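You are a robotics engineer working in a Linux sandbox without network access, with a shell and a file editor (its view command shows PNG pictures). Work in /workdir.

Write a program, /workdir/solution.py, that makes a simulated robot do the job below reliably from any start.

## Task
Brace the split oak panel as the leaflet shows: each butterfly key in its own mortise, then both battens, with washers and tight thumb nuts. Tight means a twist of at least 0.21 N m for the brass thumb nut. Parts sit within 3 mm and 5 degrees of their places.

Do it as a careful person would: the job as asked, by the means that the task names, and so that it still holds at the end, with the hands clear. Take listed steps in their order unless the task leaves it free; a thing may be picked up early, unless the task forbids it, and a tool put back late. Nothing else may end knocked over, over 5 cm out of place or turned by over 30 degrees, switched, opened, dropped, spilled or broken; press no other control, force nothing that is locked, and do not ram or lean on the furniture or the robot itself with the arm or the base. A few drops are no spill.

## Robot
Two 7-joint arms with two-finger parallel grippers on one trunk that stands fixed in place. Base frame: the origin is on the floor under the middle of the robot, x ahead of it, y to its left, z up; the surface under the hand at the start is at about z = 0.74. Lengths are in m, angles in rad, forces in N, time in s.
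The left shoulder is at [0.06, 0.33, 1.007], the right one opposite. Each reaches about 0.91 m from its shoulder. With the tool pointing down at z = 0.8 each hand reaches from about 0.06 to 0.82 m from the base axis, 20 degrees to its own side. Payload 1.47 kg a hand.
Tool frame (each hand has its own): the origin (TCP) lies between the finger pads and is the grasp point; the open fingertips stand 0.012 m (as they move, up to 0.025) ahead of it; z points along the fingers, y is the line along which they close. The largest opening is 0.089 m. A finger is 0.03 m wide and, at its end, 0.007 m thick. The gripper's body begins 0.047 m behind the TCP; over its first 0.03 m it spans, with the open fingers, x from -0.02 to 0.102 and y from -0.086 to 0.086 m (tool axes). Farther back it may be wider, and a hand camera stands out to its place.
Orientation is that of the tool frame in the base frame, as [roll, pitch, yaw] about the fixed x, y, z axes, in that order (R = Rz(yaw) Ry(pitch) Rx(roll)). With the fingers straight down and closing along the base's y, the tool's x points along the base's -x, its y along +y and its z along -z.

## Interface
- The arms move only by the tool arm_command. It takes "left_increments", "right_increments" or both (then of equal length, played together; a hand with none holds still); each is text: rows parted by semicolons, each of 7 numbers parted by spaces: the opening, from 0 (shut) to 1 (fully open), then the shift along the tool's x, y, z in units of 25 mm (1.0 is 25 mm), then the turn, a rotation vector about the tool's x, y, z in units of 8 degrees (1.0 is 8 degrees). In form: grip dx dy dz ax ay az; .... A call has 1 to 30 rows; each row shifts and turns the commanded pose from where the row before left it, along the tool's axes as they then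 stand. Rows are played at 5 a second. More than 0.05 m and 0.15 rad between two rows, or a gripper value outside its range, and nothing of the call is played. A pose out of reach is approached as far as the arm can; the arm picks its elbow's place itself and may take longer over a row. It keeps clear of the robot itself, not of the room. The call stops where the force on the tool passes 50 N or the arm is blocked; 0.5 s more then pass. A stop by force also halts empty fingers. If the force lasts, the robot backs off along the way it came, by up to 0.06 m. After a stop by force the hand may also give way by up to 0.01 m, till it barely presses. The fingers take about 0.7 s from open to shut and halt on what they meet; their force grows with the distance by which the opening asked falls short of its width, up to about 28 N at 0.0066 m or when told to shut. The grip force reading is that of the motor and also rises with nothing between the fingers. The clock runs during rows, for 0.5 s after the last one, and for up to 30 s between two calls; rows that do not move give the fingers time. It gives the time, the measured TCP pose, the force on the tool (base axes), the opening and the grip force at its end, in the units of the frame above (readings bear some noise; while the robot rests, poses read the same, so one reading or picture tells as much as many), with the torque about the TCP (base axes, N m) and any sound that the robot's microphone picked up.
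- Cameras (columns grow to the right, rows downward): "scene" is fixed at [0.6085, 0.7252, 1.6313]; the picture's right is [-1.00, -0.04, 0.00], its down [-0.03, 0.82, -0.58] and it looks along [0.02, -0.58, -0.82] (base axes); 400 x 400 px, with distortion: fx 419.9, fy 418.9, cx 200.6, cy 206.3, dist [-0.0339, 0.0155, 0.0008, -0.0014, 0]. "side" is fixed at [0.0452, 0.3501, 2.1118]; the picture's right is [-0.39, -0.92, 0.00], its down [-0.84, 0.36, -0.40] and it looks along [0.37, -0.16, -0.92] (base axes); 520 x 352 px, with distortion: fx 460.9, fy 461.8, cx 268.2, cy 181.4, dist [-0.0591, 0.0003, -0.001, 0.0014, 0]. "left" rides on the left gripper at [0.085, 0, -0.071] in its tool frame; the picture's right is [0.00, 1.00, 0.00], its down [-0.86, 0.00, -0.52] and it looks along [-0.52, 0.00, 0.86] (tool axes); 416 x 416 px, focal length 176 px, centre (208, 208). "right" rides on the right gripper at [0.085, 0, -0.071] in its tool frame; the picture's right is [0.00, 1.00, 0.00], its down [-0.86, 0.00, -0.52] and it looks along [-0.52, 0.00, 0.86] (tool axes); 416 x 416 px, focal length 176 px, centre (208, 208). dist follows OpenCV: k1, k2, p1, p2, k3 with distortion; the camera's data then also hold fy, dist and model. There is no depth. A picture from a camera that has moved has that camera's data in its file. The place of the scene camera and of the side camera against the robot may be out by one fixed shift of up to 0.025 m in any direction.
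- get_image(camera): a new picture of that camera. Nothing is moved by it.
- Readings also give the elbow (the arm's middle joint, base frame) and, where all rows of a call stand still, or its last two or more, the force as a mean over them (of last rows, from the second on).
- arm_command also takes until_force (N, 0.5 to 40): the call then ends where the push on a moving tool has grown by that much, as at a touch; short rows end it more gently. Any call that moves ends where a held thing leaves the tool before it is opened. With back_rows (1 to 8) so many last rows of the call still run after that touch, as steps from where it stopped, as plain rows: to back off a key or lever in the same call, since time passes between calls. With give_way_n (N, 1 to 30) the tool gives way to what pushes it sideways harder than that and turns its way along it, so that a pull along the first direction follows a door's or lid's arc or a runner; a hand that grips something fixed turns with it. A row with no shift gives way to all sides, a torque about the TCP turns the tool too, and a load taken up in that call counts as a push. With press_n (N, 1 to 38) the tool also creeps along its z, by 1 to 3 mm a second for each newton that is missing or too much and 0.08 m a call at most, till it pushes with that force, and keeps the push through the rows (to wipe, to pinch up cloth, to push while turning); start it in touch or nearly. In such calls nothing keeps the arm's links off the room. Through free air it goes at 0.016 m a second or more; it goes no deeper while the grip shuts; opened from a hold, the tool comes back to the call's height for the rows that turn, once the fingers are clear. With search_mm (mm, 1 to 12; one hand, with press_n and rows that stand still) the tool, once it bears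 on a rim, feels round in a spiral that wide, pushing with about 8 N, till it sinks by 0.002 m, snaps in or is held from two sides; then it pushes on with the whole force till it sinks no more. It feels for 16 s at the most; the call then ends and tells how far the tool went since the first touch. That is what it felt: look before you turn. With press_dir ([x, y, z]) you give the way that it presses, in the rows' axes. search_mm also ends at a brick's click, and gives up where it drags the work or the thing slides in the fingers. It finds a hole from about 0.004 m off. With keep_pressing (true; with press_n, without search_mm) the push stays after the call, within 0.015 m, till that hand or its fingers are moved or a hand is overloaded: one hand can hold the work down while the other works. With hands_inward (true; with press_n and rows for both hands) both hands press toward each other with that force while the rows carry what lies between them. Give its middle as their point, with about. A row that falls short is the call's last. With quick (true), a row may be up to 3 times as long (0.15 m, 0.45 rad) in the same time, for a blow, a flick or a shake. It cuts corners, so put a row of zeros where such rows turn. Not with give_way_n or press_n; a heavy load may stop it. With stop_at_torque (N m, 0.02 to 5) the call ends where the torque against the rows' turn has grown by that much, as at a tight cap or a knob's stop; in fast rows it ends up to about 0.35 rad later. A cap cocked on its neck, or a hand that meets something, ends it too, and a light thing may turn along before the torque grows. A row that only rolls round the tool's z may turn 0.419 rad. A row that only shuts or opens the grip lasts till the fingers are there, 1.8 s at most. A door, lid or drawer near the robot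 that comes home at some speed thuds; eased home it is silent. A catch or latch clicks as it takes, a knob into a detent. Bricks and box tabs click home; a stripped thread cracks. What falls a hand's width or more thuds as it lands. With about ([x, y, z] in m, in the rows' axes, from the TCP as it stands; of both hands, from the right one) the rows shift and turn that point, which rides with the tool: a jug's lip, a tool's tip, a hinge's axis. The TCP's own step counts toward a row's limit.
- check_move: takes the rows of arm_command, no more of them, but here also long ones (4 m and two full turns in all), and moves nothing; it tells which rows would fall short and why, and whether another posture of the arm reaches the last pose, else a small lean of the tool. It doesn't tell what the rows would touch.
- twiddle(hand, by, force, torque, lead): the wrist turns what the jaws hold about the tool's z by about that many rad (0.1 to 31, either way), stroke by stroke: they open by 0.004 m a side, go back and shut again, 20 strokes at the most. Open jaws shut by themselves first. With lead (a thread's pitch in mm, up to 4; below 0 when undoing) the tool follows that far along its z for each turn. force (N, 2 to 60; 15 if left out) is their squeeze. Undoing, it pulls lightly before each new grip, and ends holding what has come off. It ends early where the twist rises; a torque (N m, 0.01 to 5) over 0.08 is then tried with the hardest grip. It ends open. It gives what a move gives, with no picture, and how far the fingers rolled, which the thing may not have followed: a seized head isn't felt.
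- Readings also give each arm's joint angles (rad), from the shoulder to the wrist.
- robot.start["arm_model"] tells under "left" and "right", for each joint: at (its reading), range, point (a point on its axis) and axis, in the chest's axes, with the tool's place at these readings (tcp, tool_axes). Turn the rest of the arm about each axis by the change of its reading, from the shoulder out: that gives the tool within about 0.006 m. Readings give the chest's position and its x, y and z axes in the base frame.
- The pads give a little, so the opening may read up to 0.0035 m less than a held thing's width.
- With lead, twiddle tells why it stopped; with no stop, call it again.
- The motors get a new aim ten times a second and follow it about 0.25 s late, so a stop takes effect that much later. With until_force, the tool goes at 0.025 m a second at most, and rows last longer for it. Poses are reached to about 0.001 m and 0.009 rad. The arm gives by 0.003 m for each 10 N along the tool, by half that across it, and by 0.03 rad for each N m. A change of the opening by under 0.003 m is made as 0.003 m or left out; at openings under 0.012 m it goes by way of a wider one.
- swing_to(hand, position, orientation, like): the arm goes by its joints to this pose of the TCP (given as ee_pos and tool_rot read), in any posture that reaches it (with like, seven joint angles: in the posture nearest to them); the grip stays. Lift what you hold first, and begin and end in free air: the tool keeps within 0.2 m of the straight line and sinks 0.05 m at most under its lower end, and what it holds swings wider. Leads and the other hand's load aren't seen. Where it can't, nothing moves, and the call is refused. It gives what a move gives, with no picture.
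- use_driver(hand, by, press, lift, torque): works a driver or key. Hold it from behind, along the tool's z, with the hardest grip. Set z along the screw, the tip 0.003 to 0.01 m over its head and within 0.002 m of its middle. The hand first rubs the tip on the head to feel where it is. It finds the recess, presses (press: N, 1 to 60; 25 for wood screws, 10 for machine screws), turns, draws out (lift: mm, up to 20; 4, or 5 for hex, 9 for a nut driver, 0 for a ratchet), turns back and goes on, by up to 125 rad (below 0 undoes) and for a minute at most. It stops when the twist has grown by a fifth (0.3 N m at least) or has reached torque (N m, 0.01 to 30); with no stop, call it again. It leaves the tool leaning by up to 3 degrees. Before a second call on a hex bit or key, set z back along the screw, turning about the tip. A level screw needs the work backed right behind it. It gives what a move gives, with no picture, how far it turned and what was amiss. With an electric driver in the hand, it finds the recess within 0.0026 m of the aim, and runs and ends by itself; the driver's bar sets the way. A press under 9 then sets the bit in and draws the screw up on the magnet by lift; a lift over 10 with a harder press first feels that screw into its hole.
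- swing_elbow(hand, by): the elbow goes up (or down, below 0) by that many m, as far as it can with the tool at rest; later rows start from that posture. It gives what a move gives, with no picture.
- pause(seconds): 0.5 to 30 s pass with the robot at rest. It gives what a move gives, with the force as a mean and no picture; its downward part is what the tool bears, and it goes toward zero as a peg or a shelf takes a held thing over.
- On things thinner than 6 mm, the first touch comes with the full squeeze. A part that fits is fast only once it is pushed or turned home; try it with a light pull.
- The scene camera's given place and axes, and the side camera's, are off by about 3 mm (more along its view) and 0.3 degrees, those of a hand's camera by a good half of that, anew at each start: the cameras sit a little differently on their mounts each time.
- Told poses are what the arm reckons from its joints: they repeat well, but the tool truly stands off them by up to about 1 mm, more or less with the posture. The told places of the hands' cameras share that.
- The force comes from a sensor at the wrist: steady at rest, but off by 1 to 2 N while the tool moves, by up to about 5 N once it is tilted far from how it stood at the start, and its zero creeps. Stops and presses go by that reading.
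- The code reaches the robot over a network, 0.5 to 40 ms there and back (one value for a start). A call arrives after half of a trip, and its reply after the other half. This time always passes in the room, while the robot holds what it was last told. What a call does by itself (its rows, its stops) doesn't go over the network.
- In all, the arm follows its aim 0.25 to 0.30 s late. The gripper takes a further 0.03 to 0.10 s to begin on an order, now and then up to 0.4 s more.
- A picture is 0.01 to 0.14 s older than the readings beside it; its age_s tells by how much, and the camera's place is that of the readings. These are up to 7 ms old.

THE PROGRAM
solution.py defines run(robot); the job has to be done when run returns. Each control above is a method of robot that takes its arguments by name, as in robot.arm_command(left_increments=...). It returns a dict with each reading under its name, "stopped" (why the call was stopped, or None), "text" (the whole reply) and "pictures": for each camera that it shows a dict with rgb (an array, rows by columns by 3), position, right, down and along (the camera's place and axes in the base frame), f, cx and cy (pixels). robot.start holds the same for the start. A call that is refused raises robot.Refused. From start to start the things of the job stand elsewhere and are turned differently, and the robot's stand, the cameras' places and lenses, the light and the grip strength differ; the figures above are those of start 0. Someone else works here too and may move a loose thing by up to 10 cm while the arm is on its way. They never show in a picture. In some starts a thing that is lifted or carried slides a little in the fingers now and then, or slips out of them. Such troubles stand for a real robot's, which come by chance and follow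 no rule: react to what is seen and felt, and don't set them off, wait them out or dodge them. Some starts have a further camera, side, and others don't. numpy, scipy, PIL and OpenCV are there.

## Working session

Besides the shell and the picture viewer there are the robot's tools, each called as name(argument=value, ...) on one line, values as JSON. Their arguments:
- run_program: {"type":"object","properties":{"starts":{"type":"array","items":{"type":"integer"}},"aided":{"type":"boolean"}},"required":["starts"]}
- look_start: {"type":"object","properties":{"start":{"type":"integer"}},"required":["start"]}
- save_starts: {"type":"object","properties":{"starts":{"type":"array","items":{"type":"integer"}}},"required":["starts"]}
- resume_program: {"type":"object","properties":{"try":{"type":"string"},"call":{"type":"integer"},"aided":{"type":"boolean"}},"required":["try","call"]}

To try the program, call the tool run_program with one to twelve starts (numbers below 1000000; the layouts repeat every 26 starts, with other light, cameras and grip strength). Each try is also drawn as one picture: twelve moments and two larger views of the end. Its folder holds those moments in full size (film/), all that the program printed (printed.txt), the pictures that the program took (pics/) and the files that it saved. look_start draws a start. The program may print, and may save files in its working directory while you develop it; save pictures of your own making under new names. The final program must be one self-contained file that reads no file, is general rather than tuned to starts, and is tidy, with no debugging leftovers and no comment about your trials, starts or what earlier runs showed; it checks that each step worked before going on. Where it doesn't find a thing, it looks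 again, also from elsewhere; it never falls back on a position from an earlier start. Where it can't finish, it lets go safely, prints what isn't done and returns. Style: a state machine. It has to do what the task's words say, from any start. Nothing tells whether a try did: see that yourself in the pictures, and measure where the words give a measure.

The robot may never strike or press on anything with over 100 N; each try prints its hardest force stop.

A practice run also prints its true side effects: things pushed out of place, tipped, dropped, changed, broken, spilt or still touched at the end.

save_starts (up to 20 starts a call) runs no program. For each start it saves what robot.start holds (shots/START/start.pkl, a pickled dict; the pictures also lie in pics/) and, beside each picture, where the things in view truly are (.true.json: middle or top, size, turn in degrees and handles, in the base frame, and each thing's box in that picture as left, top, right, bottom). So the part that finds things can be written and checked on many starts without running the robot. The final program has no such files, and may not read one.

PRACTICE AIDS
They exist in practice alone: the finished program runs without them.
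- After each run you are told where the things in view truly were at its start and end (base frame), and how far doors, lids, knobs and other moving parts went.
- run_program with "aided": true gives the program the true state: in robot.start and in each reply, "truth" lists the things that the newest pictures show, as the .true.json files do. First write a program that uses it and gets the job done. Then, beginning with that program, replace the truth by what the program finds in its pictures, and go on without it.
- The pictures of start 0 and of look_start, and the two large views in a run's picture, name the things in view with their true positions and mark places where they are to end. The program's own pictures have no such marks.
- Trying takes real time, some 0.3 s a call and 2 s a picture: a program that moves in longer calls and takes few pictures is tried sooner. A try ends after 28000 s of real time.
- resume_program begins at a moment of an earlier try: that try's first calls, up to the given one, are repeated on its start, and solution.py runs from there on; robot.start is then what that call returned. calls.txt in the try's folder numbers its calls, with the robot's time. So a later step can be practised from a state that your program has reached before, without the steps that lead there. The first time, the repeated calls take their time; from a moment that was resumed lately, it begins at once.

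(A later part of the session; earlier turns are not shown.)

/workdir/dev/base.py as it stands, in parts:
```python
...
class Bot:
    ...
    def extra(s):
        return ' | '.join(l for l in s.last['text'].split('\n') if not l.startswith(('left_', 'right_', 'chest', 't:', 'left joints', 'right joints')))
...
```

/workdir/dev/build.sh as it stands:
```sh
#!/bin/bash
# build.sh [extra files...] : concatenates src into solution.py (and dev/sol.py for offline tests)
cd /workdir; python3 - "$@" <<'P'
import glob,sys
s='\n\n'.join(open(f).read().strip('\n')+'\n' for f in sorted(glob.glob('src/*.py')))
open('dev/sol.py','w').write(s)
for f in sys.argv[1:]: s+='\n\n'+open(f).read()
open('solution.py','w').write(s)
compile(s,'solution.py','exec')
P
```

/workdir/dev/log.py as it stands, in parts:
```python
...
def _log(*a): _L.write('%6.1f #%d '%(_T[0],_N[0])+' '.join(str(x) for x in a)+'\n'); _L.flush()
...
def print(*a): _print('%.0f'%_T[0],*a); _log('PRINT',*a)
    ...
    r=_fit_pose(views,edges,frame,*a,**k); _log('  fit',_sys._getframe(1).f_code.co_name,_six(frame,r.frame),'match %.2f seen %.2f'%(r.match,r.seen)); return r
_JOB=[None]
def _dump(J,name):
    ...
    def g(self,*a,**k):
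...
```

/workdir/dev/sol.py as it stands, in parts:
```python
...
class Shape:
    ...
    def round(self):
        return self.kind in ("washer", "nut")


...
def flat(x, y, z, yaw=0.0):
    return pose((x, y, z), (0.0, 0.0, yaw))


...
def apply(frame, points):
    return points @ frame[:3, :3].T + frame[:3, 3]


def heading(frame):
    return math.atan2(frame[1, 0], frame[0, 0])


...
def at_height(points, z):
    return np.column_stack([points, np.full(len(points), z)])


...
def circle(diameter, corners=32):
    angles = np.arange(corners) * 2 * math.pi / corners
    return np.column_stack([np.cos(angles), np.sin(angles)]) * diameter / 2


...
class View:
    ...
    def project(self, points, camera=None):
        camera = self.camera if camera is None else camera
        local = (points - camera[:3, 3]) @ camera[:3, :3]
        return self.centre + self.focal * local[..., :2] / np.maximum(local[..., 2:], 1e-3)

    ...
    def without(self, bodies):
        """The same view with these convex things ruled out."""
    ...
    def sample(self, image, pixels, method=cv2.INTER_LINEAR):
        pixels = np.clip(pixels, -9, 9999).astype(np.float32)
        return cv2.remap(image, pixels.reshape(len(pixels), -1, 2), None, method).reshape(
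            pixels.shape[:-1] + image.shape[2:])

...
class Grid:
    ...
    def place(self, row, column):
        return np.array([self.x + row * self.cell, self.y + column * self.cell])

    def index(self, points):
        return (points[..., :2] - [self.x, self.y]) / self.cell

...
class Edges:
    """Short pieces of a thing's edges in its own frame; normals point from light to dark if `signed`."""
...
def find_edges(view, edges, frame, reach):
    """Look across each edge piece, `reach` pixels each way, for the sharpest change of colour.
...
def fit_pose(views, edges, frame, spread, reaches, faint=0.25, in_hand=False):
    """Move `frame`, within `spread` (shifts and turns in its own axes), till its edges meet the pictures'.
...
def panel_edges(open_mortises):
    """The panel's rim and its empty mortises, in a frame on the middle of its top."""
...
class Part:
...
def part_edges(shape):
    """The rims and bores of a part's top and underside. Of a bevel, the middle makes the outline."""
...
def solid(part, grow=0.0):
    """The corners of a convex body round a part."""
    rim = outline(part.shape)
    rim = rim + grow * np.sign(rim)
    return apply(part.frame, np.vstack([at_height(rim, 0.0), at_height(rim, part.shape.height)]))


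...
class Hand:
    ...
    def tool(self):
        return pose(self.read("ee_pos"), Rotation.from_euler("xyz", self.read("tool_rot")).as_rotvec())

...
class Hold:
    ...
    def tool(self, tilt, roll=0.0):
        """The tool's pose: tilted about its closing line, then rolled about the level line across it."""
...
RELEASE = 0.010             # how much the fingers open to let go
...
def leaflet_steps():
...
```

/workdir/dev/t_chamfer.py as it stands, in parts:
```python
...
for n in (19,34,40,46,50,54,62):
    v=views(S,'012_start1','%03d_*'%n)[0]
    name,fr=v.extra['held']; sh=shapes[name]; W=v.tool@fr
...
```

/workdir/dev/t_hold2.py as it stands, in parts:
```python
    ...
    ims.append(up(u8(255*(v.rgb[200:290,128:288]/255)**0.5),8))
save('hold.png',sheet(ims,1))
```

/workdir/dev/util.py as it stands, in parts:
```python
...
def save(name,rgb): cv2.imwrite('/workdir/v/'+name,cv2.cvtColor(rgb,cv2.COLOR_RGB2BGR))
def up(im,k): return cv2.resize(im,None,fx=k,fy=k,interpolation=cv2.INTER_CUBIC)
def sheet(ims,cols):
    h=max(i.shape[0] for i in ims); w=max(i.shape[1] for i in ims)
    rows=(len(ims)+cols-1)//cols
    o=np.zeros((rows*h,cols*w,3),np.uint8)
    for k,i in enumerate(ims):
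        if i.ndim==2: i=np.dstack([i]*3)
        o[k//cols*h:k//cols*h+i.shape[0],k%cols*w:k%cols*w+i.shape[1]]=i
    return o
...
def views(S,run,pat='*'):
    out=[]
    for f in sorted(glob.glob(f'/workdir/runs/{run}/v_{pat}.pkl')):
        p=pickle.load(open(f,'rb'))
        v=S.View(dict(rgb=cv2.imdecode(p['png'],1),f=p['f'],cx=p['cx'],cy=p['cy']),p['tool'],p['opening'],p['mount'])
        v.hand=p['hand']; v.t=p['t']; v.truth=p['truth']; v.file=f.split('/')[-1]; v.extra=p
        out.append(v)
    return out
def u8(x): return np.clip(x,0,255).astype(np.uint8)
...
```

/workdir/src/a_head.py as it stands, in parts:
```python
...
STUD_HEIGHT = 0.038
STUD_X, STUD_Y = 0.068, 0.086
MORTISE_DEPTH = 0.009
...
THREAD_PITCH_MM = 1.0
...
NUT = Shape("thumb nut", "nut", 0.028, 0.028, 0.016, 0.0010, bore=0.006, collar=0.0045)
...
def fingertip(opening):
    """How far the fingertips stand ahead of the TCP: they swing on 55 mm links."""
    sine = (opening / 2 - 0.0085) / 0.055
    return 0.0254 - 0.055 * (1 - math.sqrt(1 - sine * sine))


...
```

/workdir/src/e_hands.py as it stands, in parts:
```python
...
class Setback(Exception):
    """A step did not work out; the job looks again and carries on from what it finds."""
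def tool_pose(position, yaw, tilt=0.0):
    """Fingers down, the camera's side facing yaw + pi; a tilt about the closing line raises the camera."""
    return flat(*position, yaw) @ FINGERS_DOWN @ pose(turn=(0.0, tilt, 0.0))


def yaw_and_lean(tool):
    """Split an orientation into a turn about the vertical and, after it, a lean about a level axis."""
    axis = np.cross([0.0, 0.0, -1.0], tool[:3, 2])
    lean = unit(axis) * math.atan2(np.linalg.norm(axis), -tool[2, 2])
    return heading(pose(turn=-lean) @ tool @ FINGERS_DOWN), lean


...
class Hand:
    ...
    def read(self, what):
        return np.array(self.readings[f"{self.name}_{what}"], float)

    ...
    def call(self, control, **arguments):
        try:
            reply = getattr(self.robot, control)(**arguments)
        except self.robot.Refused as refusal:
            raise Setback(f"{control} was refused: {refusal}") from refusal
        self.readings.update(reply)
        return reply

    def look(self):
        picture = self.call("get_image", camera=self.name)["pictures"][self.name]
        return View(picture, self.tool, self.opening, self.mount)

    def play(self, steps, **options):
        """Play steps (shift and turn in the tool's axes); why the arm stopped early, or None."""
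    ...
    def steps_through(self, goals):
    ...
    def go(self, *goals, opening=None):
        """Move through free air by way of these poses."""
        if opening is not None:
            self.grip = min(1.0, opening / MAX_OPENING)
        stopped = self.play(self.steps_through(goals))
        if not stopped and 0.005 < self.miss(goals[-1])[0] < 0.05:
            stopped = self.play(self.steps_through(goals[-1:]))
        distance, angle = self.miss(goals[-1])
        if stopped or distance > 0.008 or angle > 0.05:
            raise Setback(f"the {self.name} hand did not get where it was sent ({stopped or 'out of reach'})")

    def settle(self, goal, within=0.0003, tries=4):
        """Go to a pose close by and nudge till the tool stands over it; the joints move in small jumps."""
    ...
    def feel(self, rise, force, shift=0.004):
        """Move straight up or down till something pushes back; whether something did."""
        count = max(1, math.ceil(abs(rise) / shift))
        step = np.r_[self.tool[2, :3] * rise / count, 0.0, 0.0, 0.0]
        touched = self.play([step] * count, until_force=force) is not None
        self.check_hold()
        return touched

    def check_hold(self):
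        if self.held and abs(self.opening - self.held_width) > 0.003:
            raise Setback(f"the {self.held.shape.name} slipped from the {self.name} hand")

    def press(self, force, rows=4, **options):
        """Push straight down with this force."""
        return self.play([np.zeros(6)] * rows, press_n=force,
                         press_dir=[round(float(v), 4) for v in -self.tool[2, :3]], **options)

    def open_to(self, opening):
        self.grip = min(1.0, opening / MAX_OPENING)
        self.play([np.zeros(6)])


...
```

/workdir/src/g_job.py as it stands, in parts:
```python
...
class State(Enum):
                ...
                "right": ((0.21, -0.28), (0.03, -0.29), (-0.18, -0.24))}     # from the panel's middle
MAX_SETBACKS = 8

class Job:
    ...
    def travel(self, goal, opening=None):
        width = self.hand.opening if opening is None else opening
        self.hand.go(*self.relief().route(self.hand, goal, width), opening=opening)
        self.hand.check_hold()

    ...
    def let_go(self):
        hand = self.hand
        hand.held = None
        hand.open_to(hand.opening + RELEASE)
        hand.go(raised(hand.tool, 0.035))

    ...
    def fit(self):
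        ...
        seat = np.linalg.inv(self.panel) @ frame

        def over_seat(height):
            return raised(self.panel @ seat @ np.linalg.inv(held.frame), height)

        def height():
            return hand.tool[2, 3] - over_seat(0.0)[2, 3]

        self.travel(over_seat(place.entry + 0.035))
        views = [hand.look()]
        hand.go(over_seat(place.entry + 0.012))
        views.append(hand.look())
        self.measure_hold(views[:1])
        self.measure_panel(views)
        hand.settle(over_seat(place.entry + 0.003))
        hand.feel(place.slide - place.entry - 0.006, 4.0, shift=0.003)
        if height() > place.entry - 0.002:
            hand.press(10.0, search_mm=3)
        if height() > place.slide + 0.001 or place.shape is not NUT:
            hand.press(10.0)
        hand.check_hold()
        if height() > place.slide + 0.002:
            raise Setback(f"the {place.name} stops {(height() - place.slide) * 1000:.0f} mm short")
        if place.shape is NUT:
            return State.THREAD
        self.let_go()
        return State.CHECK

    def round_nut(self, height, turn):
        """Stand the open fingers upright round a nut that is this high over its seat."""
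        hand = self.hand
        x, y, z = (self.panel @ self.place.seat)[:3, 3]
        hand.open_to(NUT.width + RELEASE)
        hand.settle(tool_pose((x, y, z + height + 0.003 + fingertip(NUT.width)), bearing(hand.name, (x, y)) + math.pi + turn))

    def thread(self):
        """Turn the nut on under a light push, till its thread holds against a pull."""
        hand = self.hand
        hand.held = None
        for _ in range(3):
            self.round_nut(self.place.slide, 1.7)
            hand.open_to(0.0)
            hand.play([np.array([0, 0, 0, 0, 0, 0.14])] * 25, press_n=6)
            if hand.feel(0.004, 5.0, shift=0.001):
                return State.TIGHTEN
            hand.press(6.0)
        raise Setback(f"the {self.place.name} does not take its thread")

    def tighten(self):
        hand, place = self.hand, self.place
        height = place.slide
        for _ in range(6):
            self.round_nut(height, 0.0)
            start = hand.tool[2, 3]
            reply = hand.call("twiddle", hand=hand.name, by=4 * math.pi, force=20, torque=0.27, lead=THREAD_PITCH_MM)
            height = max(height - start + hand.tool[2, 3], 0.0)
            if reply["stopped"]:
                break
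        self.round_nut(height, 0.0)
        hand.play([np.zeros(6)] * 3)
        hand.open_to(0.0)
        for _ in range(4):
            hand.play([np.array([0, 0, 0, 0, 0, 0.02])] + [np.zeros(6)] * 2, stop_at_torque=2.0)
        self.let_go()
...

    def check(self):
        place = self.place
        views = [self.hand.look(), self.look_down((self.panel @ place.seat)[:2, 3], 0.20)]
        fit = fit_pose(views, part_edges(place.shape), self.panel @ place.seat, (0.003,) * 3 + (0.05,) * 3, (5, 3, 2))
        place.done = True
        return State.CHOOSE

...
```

```bash
cd /workdir
cat > dev/t_z.py <<'E'
import sys; sys.path.insert(0,'dev')
import sol as S, numpy as np, cv2
from util import *
places={p.name:p for st in S.leaflet_steps() for p in st}
ims=[]
for run in ('012_start1','013_start0','013_start2'):
  vs=[v for v in views(S,run,'*_fit') if 'stud' in v.extra['place']]
  for v in vs[:8] if run!='012_start1' else vs[:4]:
    pl=places[v.extra['place']]; P=v.extra['panel']
    top=P@S.flat(*pl.seat[:2,3],S.STUD_HEIGHT)
    x,y=v.project(top[:3,3]).astype(int)
    im=up(u8(v.rgb[y-24:y+12,x-18:x+18]),8).copy()
    for p in v.project(S.apply(top,S.at_height(S.circle(0.005,8),0))): cv2.circle(im,(int((p[0]-x+18.5)*8),int((p[1]-y+24.5)*8)),1,(0,255,0),-1)
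    cv2.putText(im,run[-1]+' '+v.file[2:7],(3,15),0,.5,(255,255,255)); ims.append(im)
save('hold.png',sheet(ims,5))
E
python3 dev/t_z.py
```

```text
(no output)
```

View /workdir/v/hold.png

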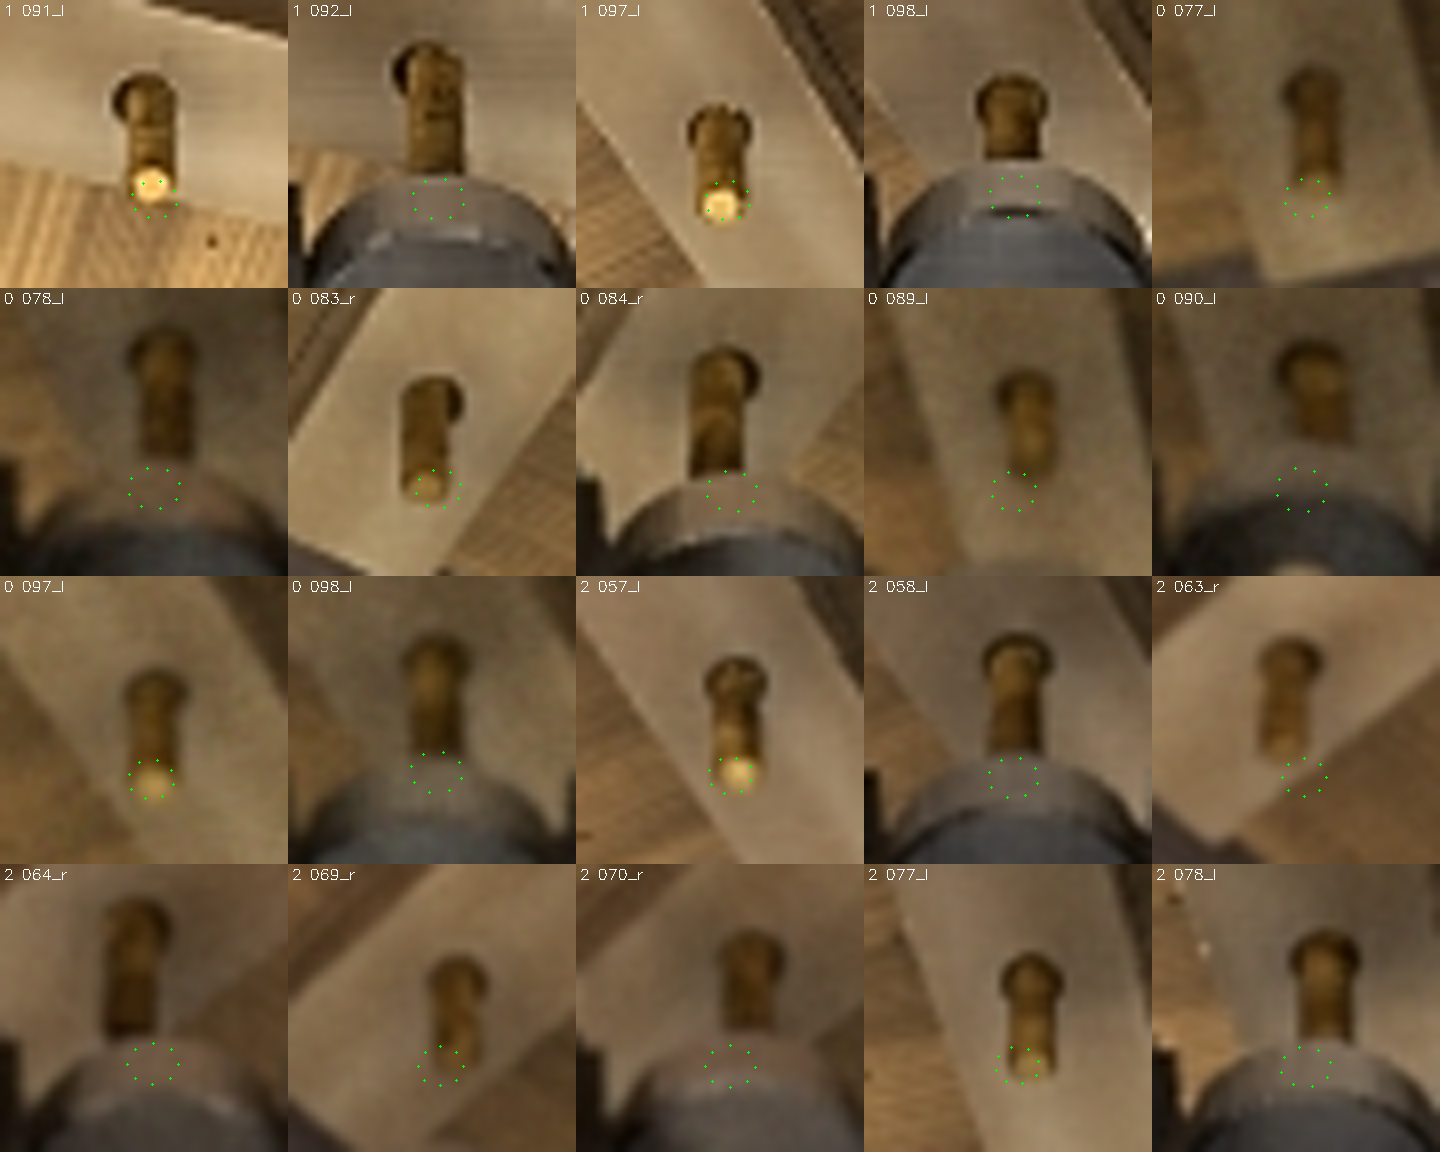

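```bash
cd /workdir && cat > dev/t_z.py <<'E'
import sys; sys.path.insert(0,'dev')
import sol as S, numpy as np, cv2
from util import *
places={p.name:p for st in S.leaflet_steps() for p in st}
ims=[]
for run,n in (('013_start0',89),('013_start2',63)):
    v=views(S,run,'%03d_*'%n)[0]
    t=[t for t in v.truth if 'panel' in t['name']][0]; P=v.extra['panel'].copy(); print(t,P[:3,3],S.heading(P))
    P[:2,3]=t['centre'][:2]
    im=up(u8(v.rgb[:340]*1.2),2).copy()
    E=S.panel_edges([])
    px,ac,sh=S.find_edges(v,E,P,5)
    for p,q,s in zip(v.project(S.apply(P,E.points)),px,sh):
        cv2.circle(im,tuple(((p+.5)*2).astype(int)),1,(0,255,0),-1)
        if s>.6: cv2.circle(im,tuple(((q+.5)*2).astype(int)),1,(255,0,255),-1)
    ims.append(im)
save('hold.png',sheet(ims,2))
E
python3 dev/t_z.py
```

```text
{'name': 'split oak panel', 'centre': [0.614, 0.125, 0.776], 'size': [0.34, 0.2, 0.064], 'yaw': -90.0, 'tilt': 0, 'foot_top_z': [0.744, 0.808]} [0.61258514 0.12603274 0.7697311 ] 0.010040678396576169
{'name': 'split oak panel', 'centre': [0.564, 0.125, 0.776], 'size': [0.34, 0.2, 0.064], 'yaw': -90.0, 'tilt': 0, 'foot_top_z': [0.744, 0.808]} [0.56209808 0.12408759 0.77078161] 0.02453188480349794
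```

View /workdir/v/hold.png

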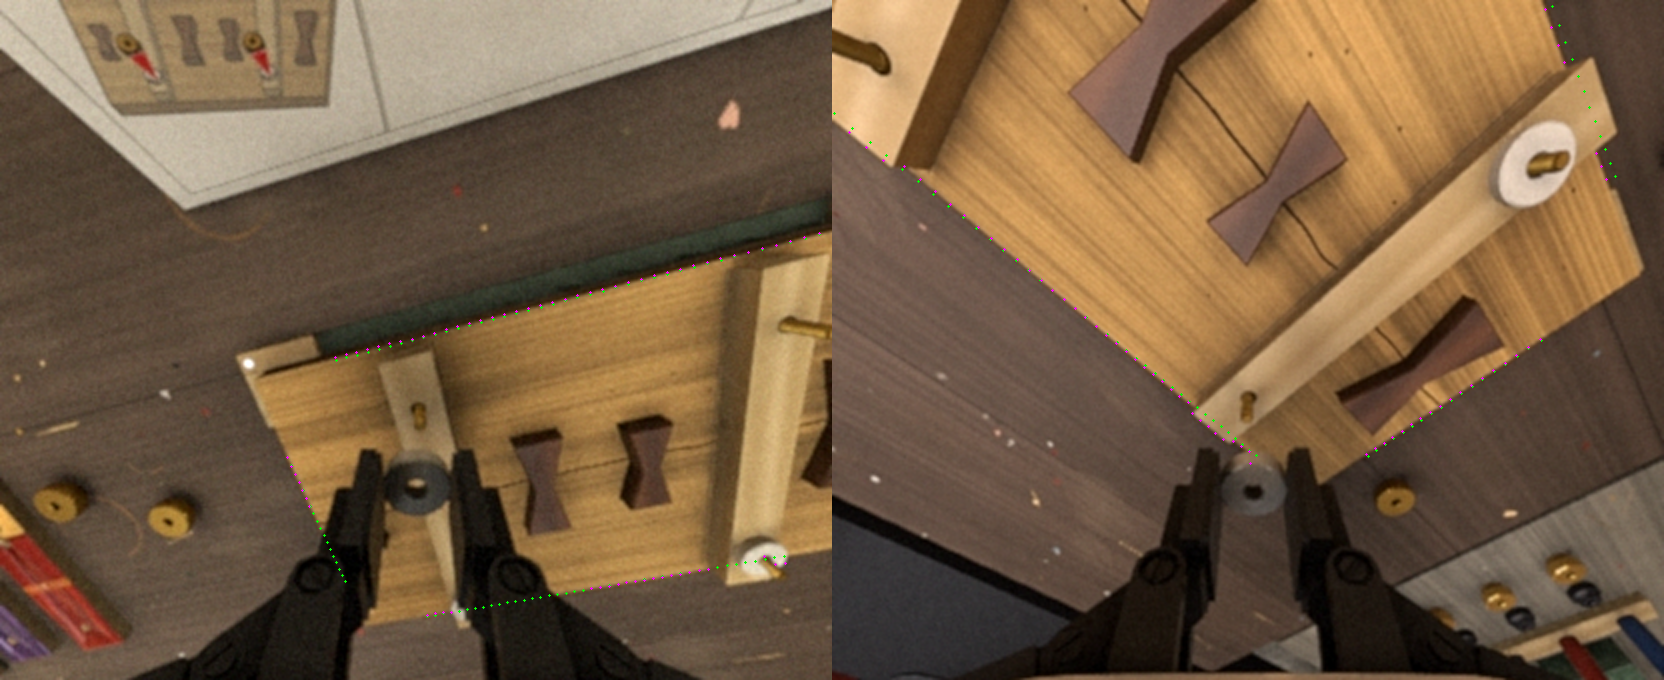

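```bash
cd /workdir && dev/build.sh dev/log.py && cat > dev/t_panel.py <<'E'
import sys; sys.path.insert(0,'dev')
import sol as S, numpy as np, cv2
from util import *
np.set_printoptions(precision=1,suppress=True,linewidth=200)
places={p.name:p for st in S.leaflet_steps() for p in st}
shapes={s.name:s for s in (*S.KEYS,S.BATTEN,S.WASHER,S.NUT)}
def column(v,P,pl):
    z0=pl.seat[2,3]+0.005
    c=S.apply(P,np.array([[*pl.seat[:2,3],z] for z in np.linspace(z0,0.033,6)]))
    lat=v.tool[:3,1]; offs=np.arange(-80,81)*1e-4
    pr=v.sample(v.tint,v.project(c[:,None]+offs[None,:,None]*lat)).mean(0)
    s=pr[:,2]-pr[:,0]; g=np.gradient(cv2.GaussianBlur(s[None].astype(np.float32),(0,0),4)[0])
    sc=g[:-52]-g[52:]; return offs[26:-26][np.argmax(sc)]*1000
out={}
for run in sys.argv[1:]:
  P0=views(S,run,'*surveyD')[0].extra['panel']
  vs=[v for v in views(S,run,'*_fit') if 'stud' in v.extra['place']]
  for a,b in zip(vs[::2],vs[1::2]):
    pl=places[a.extra['place']]; P=a.extra['panel']; name,fr=a.extra['held']
    fitted=[S.Part(places[n].shape,P@places[n].seat) for n in a.extra['done']]
    def ms(v,keys=True): return v.without([S.solid(p,0.002) for p in fitted+[S.Part(shapes[name],v.tool@fr)] if keys or p.shape.kind!='key'])
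    res={}
    res['old']=S.fit_pose([ms(a),ms(b)],S.panel_edges([]),P,(0.002,0.002,0.001,0.002,0.002,0.01),(5,3,2),faint=.6).frame
    sp=(0.0015,0.0015,0.0005,0.0005,0.0005,0.01)
    res['cal']=P0
    res['a']=S.fit_pose([ms(a)],S.panel_edges([]),P0,sp,(5,3,2),faint=.6).frame
    res['b']=S.fit_pose([ms(b)],S.panel_edges([]),P0,sp,(5,3,2),faint=.6).frame
    Es=[S.part_edges(k) for k in S.KEYS]
    E=S.Edges(np.vstack([S.apply(places[k.name].seat,e.points)[(e.caps>0)&~e.creases] for k,e in zip(S.KEYS,Es)]),*[np.concatenate([getattr(e,f)[(e.caps>0)&~e.creases] for e in Es]) if f!='spacing' else 0.003 for f in ('normals','spacing')],False,*[np.concatenate([getattr(e,f)[(e.caps>0)&~e.creases] for e in Es]) for f in('caps','creases')])
    res['keys']=S.fit_pose([ms(a,False),ms(b,False)],E,P0,sp,(5,3,2),faint=.6).frame
    line=[]
    for k,F in res.items():
        F=S.flat(*F[:3,3],S.heading(F)); c=column(a,F,pl); out.setdefault(k,[]).append(c)
        line.append('%s %s %4.1f'%(k,((F@pl.seat)[:2,3]-(P0@pl.seat)[:2,3])*1000,c))
    print(run[-1],a.file[2:7],*line,sep=' | ')
print({k:(round(float(np.mean(v)),2),round(float(np.std(v)),2)) for k,v in out.items()})
E
python3 dev/t_panel.py 012_start1 013_start0 013_start2
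```

```text
1 | 091_l | old [0.1 0.9]  0.4 | cal [0. 0.]  0.1 | a [0.2 0.6]  0.4 | b [0.1 0.8]  0.3 | keys [1.2 1. ]  1.4
1 | 097_l | old [0.1 0.7] -0.9 | cal [0. 0.] -1.5 | a [0.3 1. ] -0.6 | b [-0.1  0.5] -1.2 | keys [0.7 0.8] -0.4
1 | 103_l | old [0.2 0.7]  0.7 | cal [0. 0.]  0.0 | a [0.2 1.1]  1.1 | b [-0.1  0.6]  0.6 | keys [1.1 1.3]  1.4
0 | 077_l | old [0.2 0.4]  1.2 | cal [0. 0.]  0.7 | a [-0.1  1. ]  1.7 | b [-0.3  0.6]  1.3 | keys [0.2 0.3]  1.0
0 | 083_r | old [-0.9  0.5] -0.8 | cal [0. 0.] -1.7 | a [-0.9  0.4] -0.8 | b [-0.8  0.6] -0.8 | keys [-0.3  0.2] -1.3
0 | 089_l | old [0.9 0.2]  1.7 | cal [0. 0.]  1.3 | a [0.9 0. ]  1.5 | b [0.9 0.2]  1.7 | keys [ 0.7 -0.1]  1.2
0 | 097_l | old [ 0.6 -0.1] -0.5 | cal [ 0. -0.] -0.7 | a [ 0.7 -0.3] -0.6 | b [0.5 0.2] -0.3 | keys [-0.4  0.6] -0.3
0 | 101_l | old [ 0.5 -0.3] -0.6 | cal [ 0. -0.] -0.7 | a [ 0.6 -0.4] -0.7 | b [ 0.5 -0.1] -0.4 | keys [-0.3  0.2] -0.6
0 | 107_l | old [1.2 0.1]  1.4 | cal [0. 0.]  1.3 | a [1.1 0.5]  1.9 | b [0.7 0.3]  1.7 | keys [0.  0.7]  2.1
0 | 113_l | old [-0.   0.9] -1.1 | cal [0. 0.] -1.6 | a [-0.   0.9] -1.0 | b [0.1 0.8] -1.2 | keys [0.3 0.7] -1.2
0 | 126_r | old [0.2 0.8]  0.1 | cal [0. 0.] -0.3 | a [-0.6  0. ] -0.1 | b [-0.2 -0.4] -0.7 | keys [0.2 1.2]  0.3
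0 | 130_r | old [0.3 0.7]  0.5 | cal [0. 0.]  0.3 | a [-0.3 -0.2]  0.4 | b [-0.4 -0.4]  0.4 | keys [0.2 0.9]  0.7
2 | 057_l | old [-0.6 -1.4] -0.2 | cal [0. 0.]  1.3 | a [-0.7 -2.6] -1.3 | b [-0.5 -1.6] -0.3 | keys [-1.7 -1.2] -0.4
2 | 063_r | old [-0.7  0.9] -0.4 | cal [0. 0.] -1.6 | a [-0.6  0.9] -0.5 | b [-1.3  0.1] -0.7 | keys [-0.5  0.6] -0.8
2 | 069_r | old [3.3 1.1]  1.5 | cal [0. 0.]  3.1 | a [3.7 1.3]  1.4 | b [2.8 0.8]  1.6 | keys [2.8 1.3]  2.0
2 | 077_l | old [ 3.3 -2.4]  0.4 | cal [0. 0.]  2.0 | a [ 3.1 -1.4]  1.4 | b [ 2.6 -1.7]  1.0 | keys [ 0.9 -2. ]  0.3
2 | 081_l | old [ 3.2 -2.4]  0.5 | cal [0. 0.]  2.2 | a [ 2.8 -1. ]  1.8 | b [ 2.4 -1.7]  1.0 | keys [ 0.8 -2.5] -0.1
2 | 087_l | old [-0.8 -1. ] -0.8 | cal [0. 0.]  0.5 | a [-0.7 -1.2] -0.9 | b [-1.3 -1.4] -1.4 | keys [-2.2 -0.8] -1.3
2 | 100_r | old [-0.5  1. ]  0.0 | cal [0. 0.] -1.0 | a [-0.4  0.5] -0.4 | b [-1.1  0.5]  0.1 | keys [-0.2  0.9] -0.2
2 | 113_r | old [-0.7  0.8] -4.2 | cal [0. 0.] -4.7 | a [-0.5  0.4] -4.2 | b [-1.   0.6] -3.9 | keys [0.2 0.3] -5.0
2 | 117_l | old [2.1 1. ]  0.9 | cal [0. 0.] -0.8 | a [1.9 1.3]  1.2 | b [1.7 1.1]  0.9 | keys [1.8 1.1]  0.9
2 | 125_l | old [0.1 1.7] -1.2 | cal [0. 0.]  5.4 | a [-2.5  1.7] -4.1 | b [-2.2  1.4] -4.3 | keys [-1.5  1.2] -2.7
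2 | 129_l | old [0.6 1.2] -5.4 | cal [0. 0.] -5.4 | a [-2.3  1.2] -4.4 | b [-2.5  1. ] -4.6 | keys [-1.8  0.7] -4.3
2 | 133_l | old [-2.3  1.1]  4.1 | cal [0. 0.] -5.3 | a [-2.4  1.1]  4.1 | b [-2.5  1.6] -4.7 | keys [-1.5  1.1] -1.2
2 | 137_l | old [-2.8  0.7]  2.6 | cal [0. 0.]  5.4 | a [-2.8  0.7]  2.6 | b [-2.7  1.7]  3.6 | keys [-1.9  0.4]  2.6
2 | 141_l | old [-1.7  1. ] -1.0 | cal [0. 0.] -1.5 | a [-1.7  1.1] -1.0 | b [-1.8  1. ] -1.2 | keys [-1.   0.7] -1.4
{'old': (-0.04, 1.83), 'cal': (-0.12, 2.61), 'a': (-0.04, 1.99), 'b': (-0.44, 2.02), 'keys': (-0.28, 1.77)}
```

```bash
cd /workdir && sed -i 's/STUD_X, STUD_Y = 0.068, 0.086/STUD_X, STUD_Y = 0.068, 0.085/' src/a_head.py && python3 - <<'E'
s=open('src/g_job.py').read()
a=s.index('        hand.feel(place.slide - place.entry - 0.006'); b=s.index('        if place.shape is NUT:\n            return State.THREAD')
s=s[:a]+'''        for _ in range(3):
            hand.feel(place.slide - height() - 0.003, 4.0, shift=0.003)
            if height() < place.slide + 0.0025:
                break
            hand.press(10.0, search_mm=3)
        hand.press(10.0)
        hand.check_hold()
        if height() > place.slide + 0.002:
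            raise Setback(f"the {place.name} stops {(height() - place.slide) * 1000:.0f} mm short")
'''+s[b:]
a=s.index('    def round_nut'); b=s.index('    def check')
s=s[:a]+'''    def round_nut(self, height, turn):
        """Stand the open fingers upright round a nut that is this high over its seat, the wrist turned so far."""
        hand = self.hand
        x, y, z = (self.panel @ self.place.seat)[:3, 3]
        hand.open_to(NUT.width + RELEASE)
        hand.roll(hand.turn - turn)
        hand.settle(tool_pose((x, y, z + height + 0.004 + fingertip(NUT.width)), yaw_and_lean(hand.tool)[0]),
                    within=0.0006, tries=1)

    def thread(self):
        """Run the nut down its stud, stroke by stroke under a light push, till it begins to bind."""
        hand = self.hand
        hand.held = None
        for stroke in range(MAX_STROKES):
            self.round_nut(max(self.place.slide - stroke * STROKE / (2 * math.pi) * THREAD_PITCH_MM / 1000, 0.0), STROKE / 2)
            hand.open_to(0.0)
            if abs(hand.opening - NUT.width) > 0.003:
                raise Setback(f"the {self.place.name} is not between the fingers")
            if hand.roll(STROKE, press_n=4.0, stop_at_torque=0.1):
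                return State.TIGHTEN
        raise Setback(f"the {self.place.name} does not take its thread")

    def tighten(self):
        hand = self.hand
        for _ in range(3):
            self.round_nut(0.0, 0.0)
            reply = hand.call("twiddle", hand=hand.name, by=3.0, force=25, torque=TWIST, lead=THREAD_PITCH_MM)
            if "rose to the torque" in (reply["stopped"] or ""):
                break
        self.round_nut(0.0, 0.0)
        hand.call("twiddle", hand=hand.name, by=0.5, force=25, torque=TWIST, lead=THREAD_PITCH_MM)
        self.let_go()
        return State.CHECK

'''+s[b:]
s=s.replace("MAX_SETBACKS = 8","MAX_SETBACKS = 6\nSTROKE, MAX_STROKES = 4.5, 14\nTWIST = 0.27")
s=s.replace("        self.travel(over_seat(place.entry + 0.035))\n","        self.travel(over_seat(place.entry + 0.035))\n")
open('src/g_job.py','w').write(s)
s=open('src/e_hands.py').read()
s=s.replace('''    def open_to(self''','''    def roll(self, angle, **options):
        """Turn about the tool's own axis, clockwise as seen from above; why the arm stopped early, or None."""
        count = math.ceil(abs(angle) / 0.41)
        return self.play([np.r_[np.zeros(5), angle / count]] * count, **options) if abs(angle) > 0.05 else None

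    def open_to(self''')
s=s.replace("        stopped = self.play(self.steps_through(goals))\n","        stopped = self.play(self.steps_through(goals) + [np.zeros(6)])\n")
open('src/e_hands.py','w').write(s)
s=open('dev/log.py').read()
s=s.replace("_JOB=[None]","""def _parts(tr): return [(t['name'].split()[-1][:3]+t['name'][0],*[round(c*1000) for c in t['centre']],t['yaw'],t.get('tilt')) for t in tr or [] if any(k in t['name'] for k in('key','batten','washer','thumb'))]
_recover=Job.recover
def _seen_recover(self):
    h=self.hand
    if h and h.held:
        at=(h.tool@h.held.frame)[:3,3]*1000; v=h.look(); kind=h.held.shape.name.split()[-1][:3]
        _log('  TRUTH held at',at,sorted([p for p in _parts(h.readings.get('truth')) if p[0][:3]==kind],key=lambda p:np.linalg.norm(p[1:3]-at[:2]))[:2])
    return _recover(self)
Job.recover=_seen_recover
_JOB=[None]""",1)
open('dev/log.py','w').write(s)
E
dev/build.sh dev/log.py
```

```text
(no output)
```

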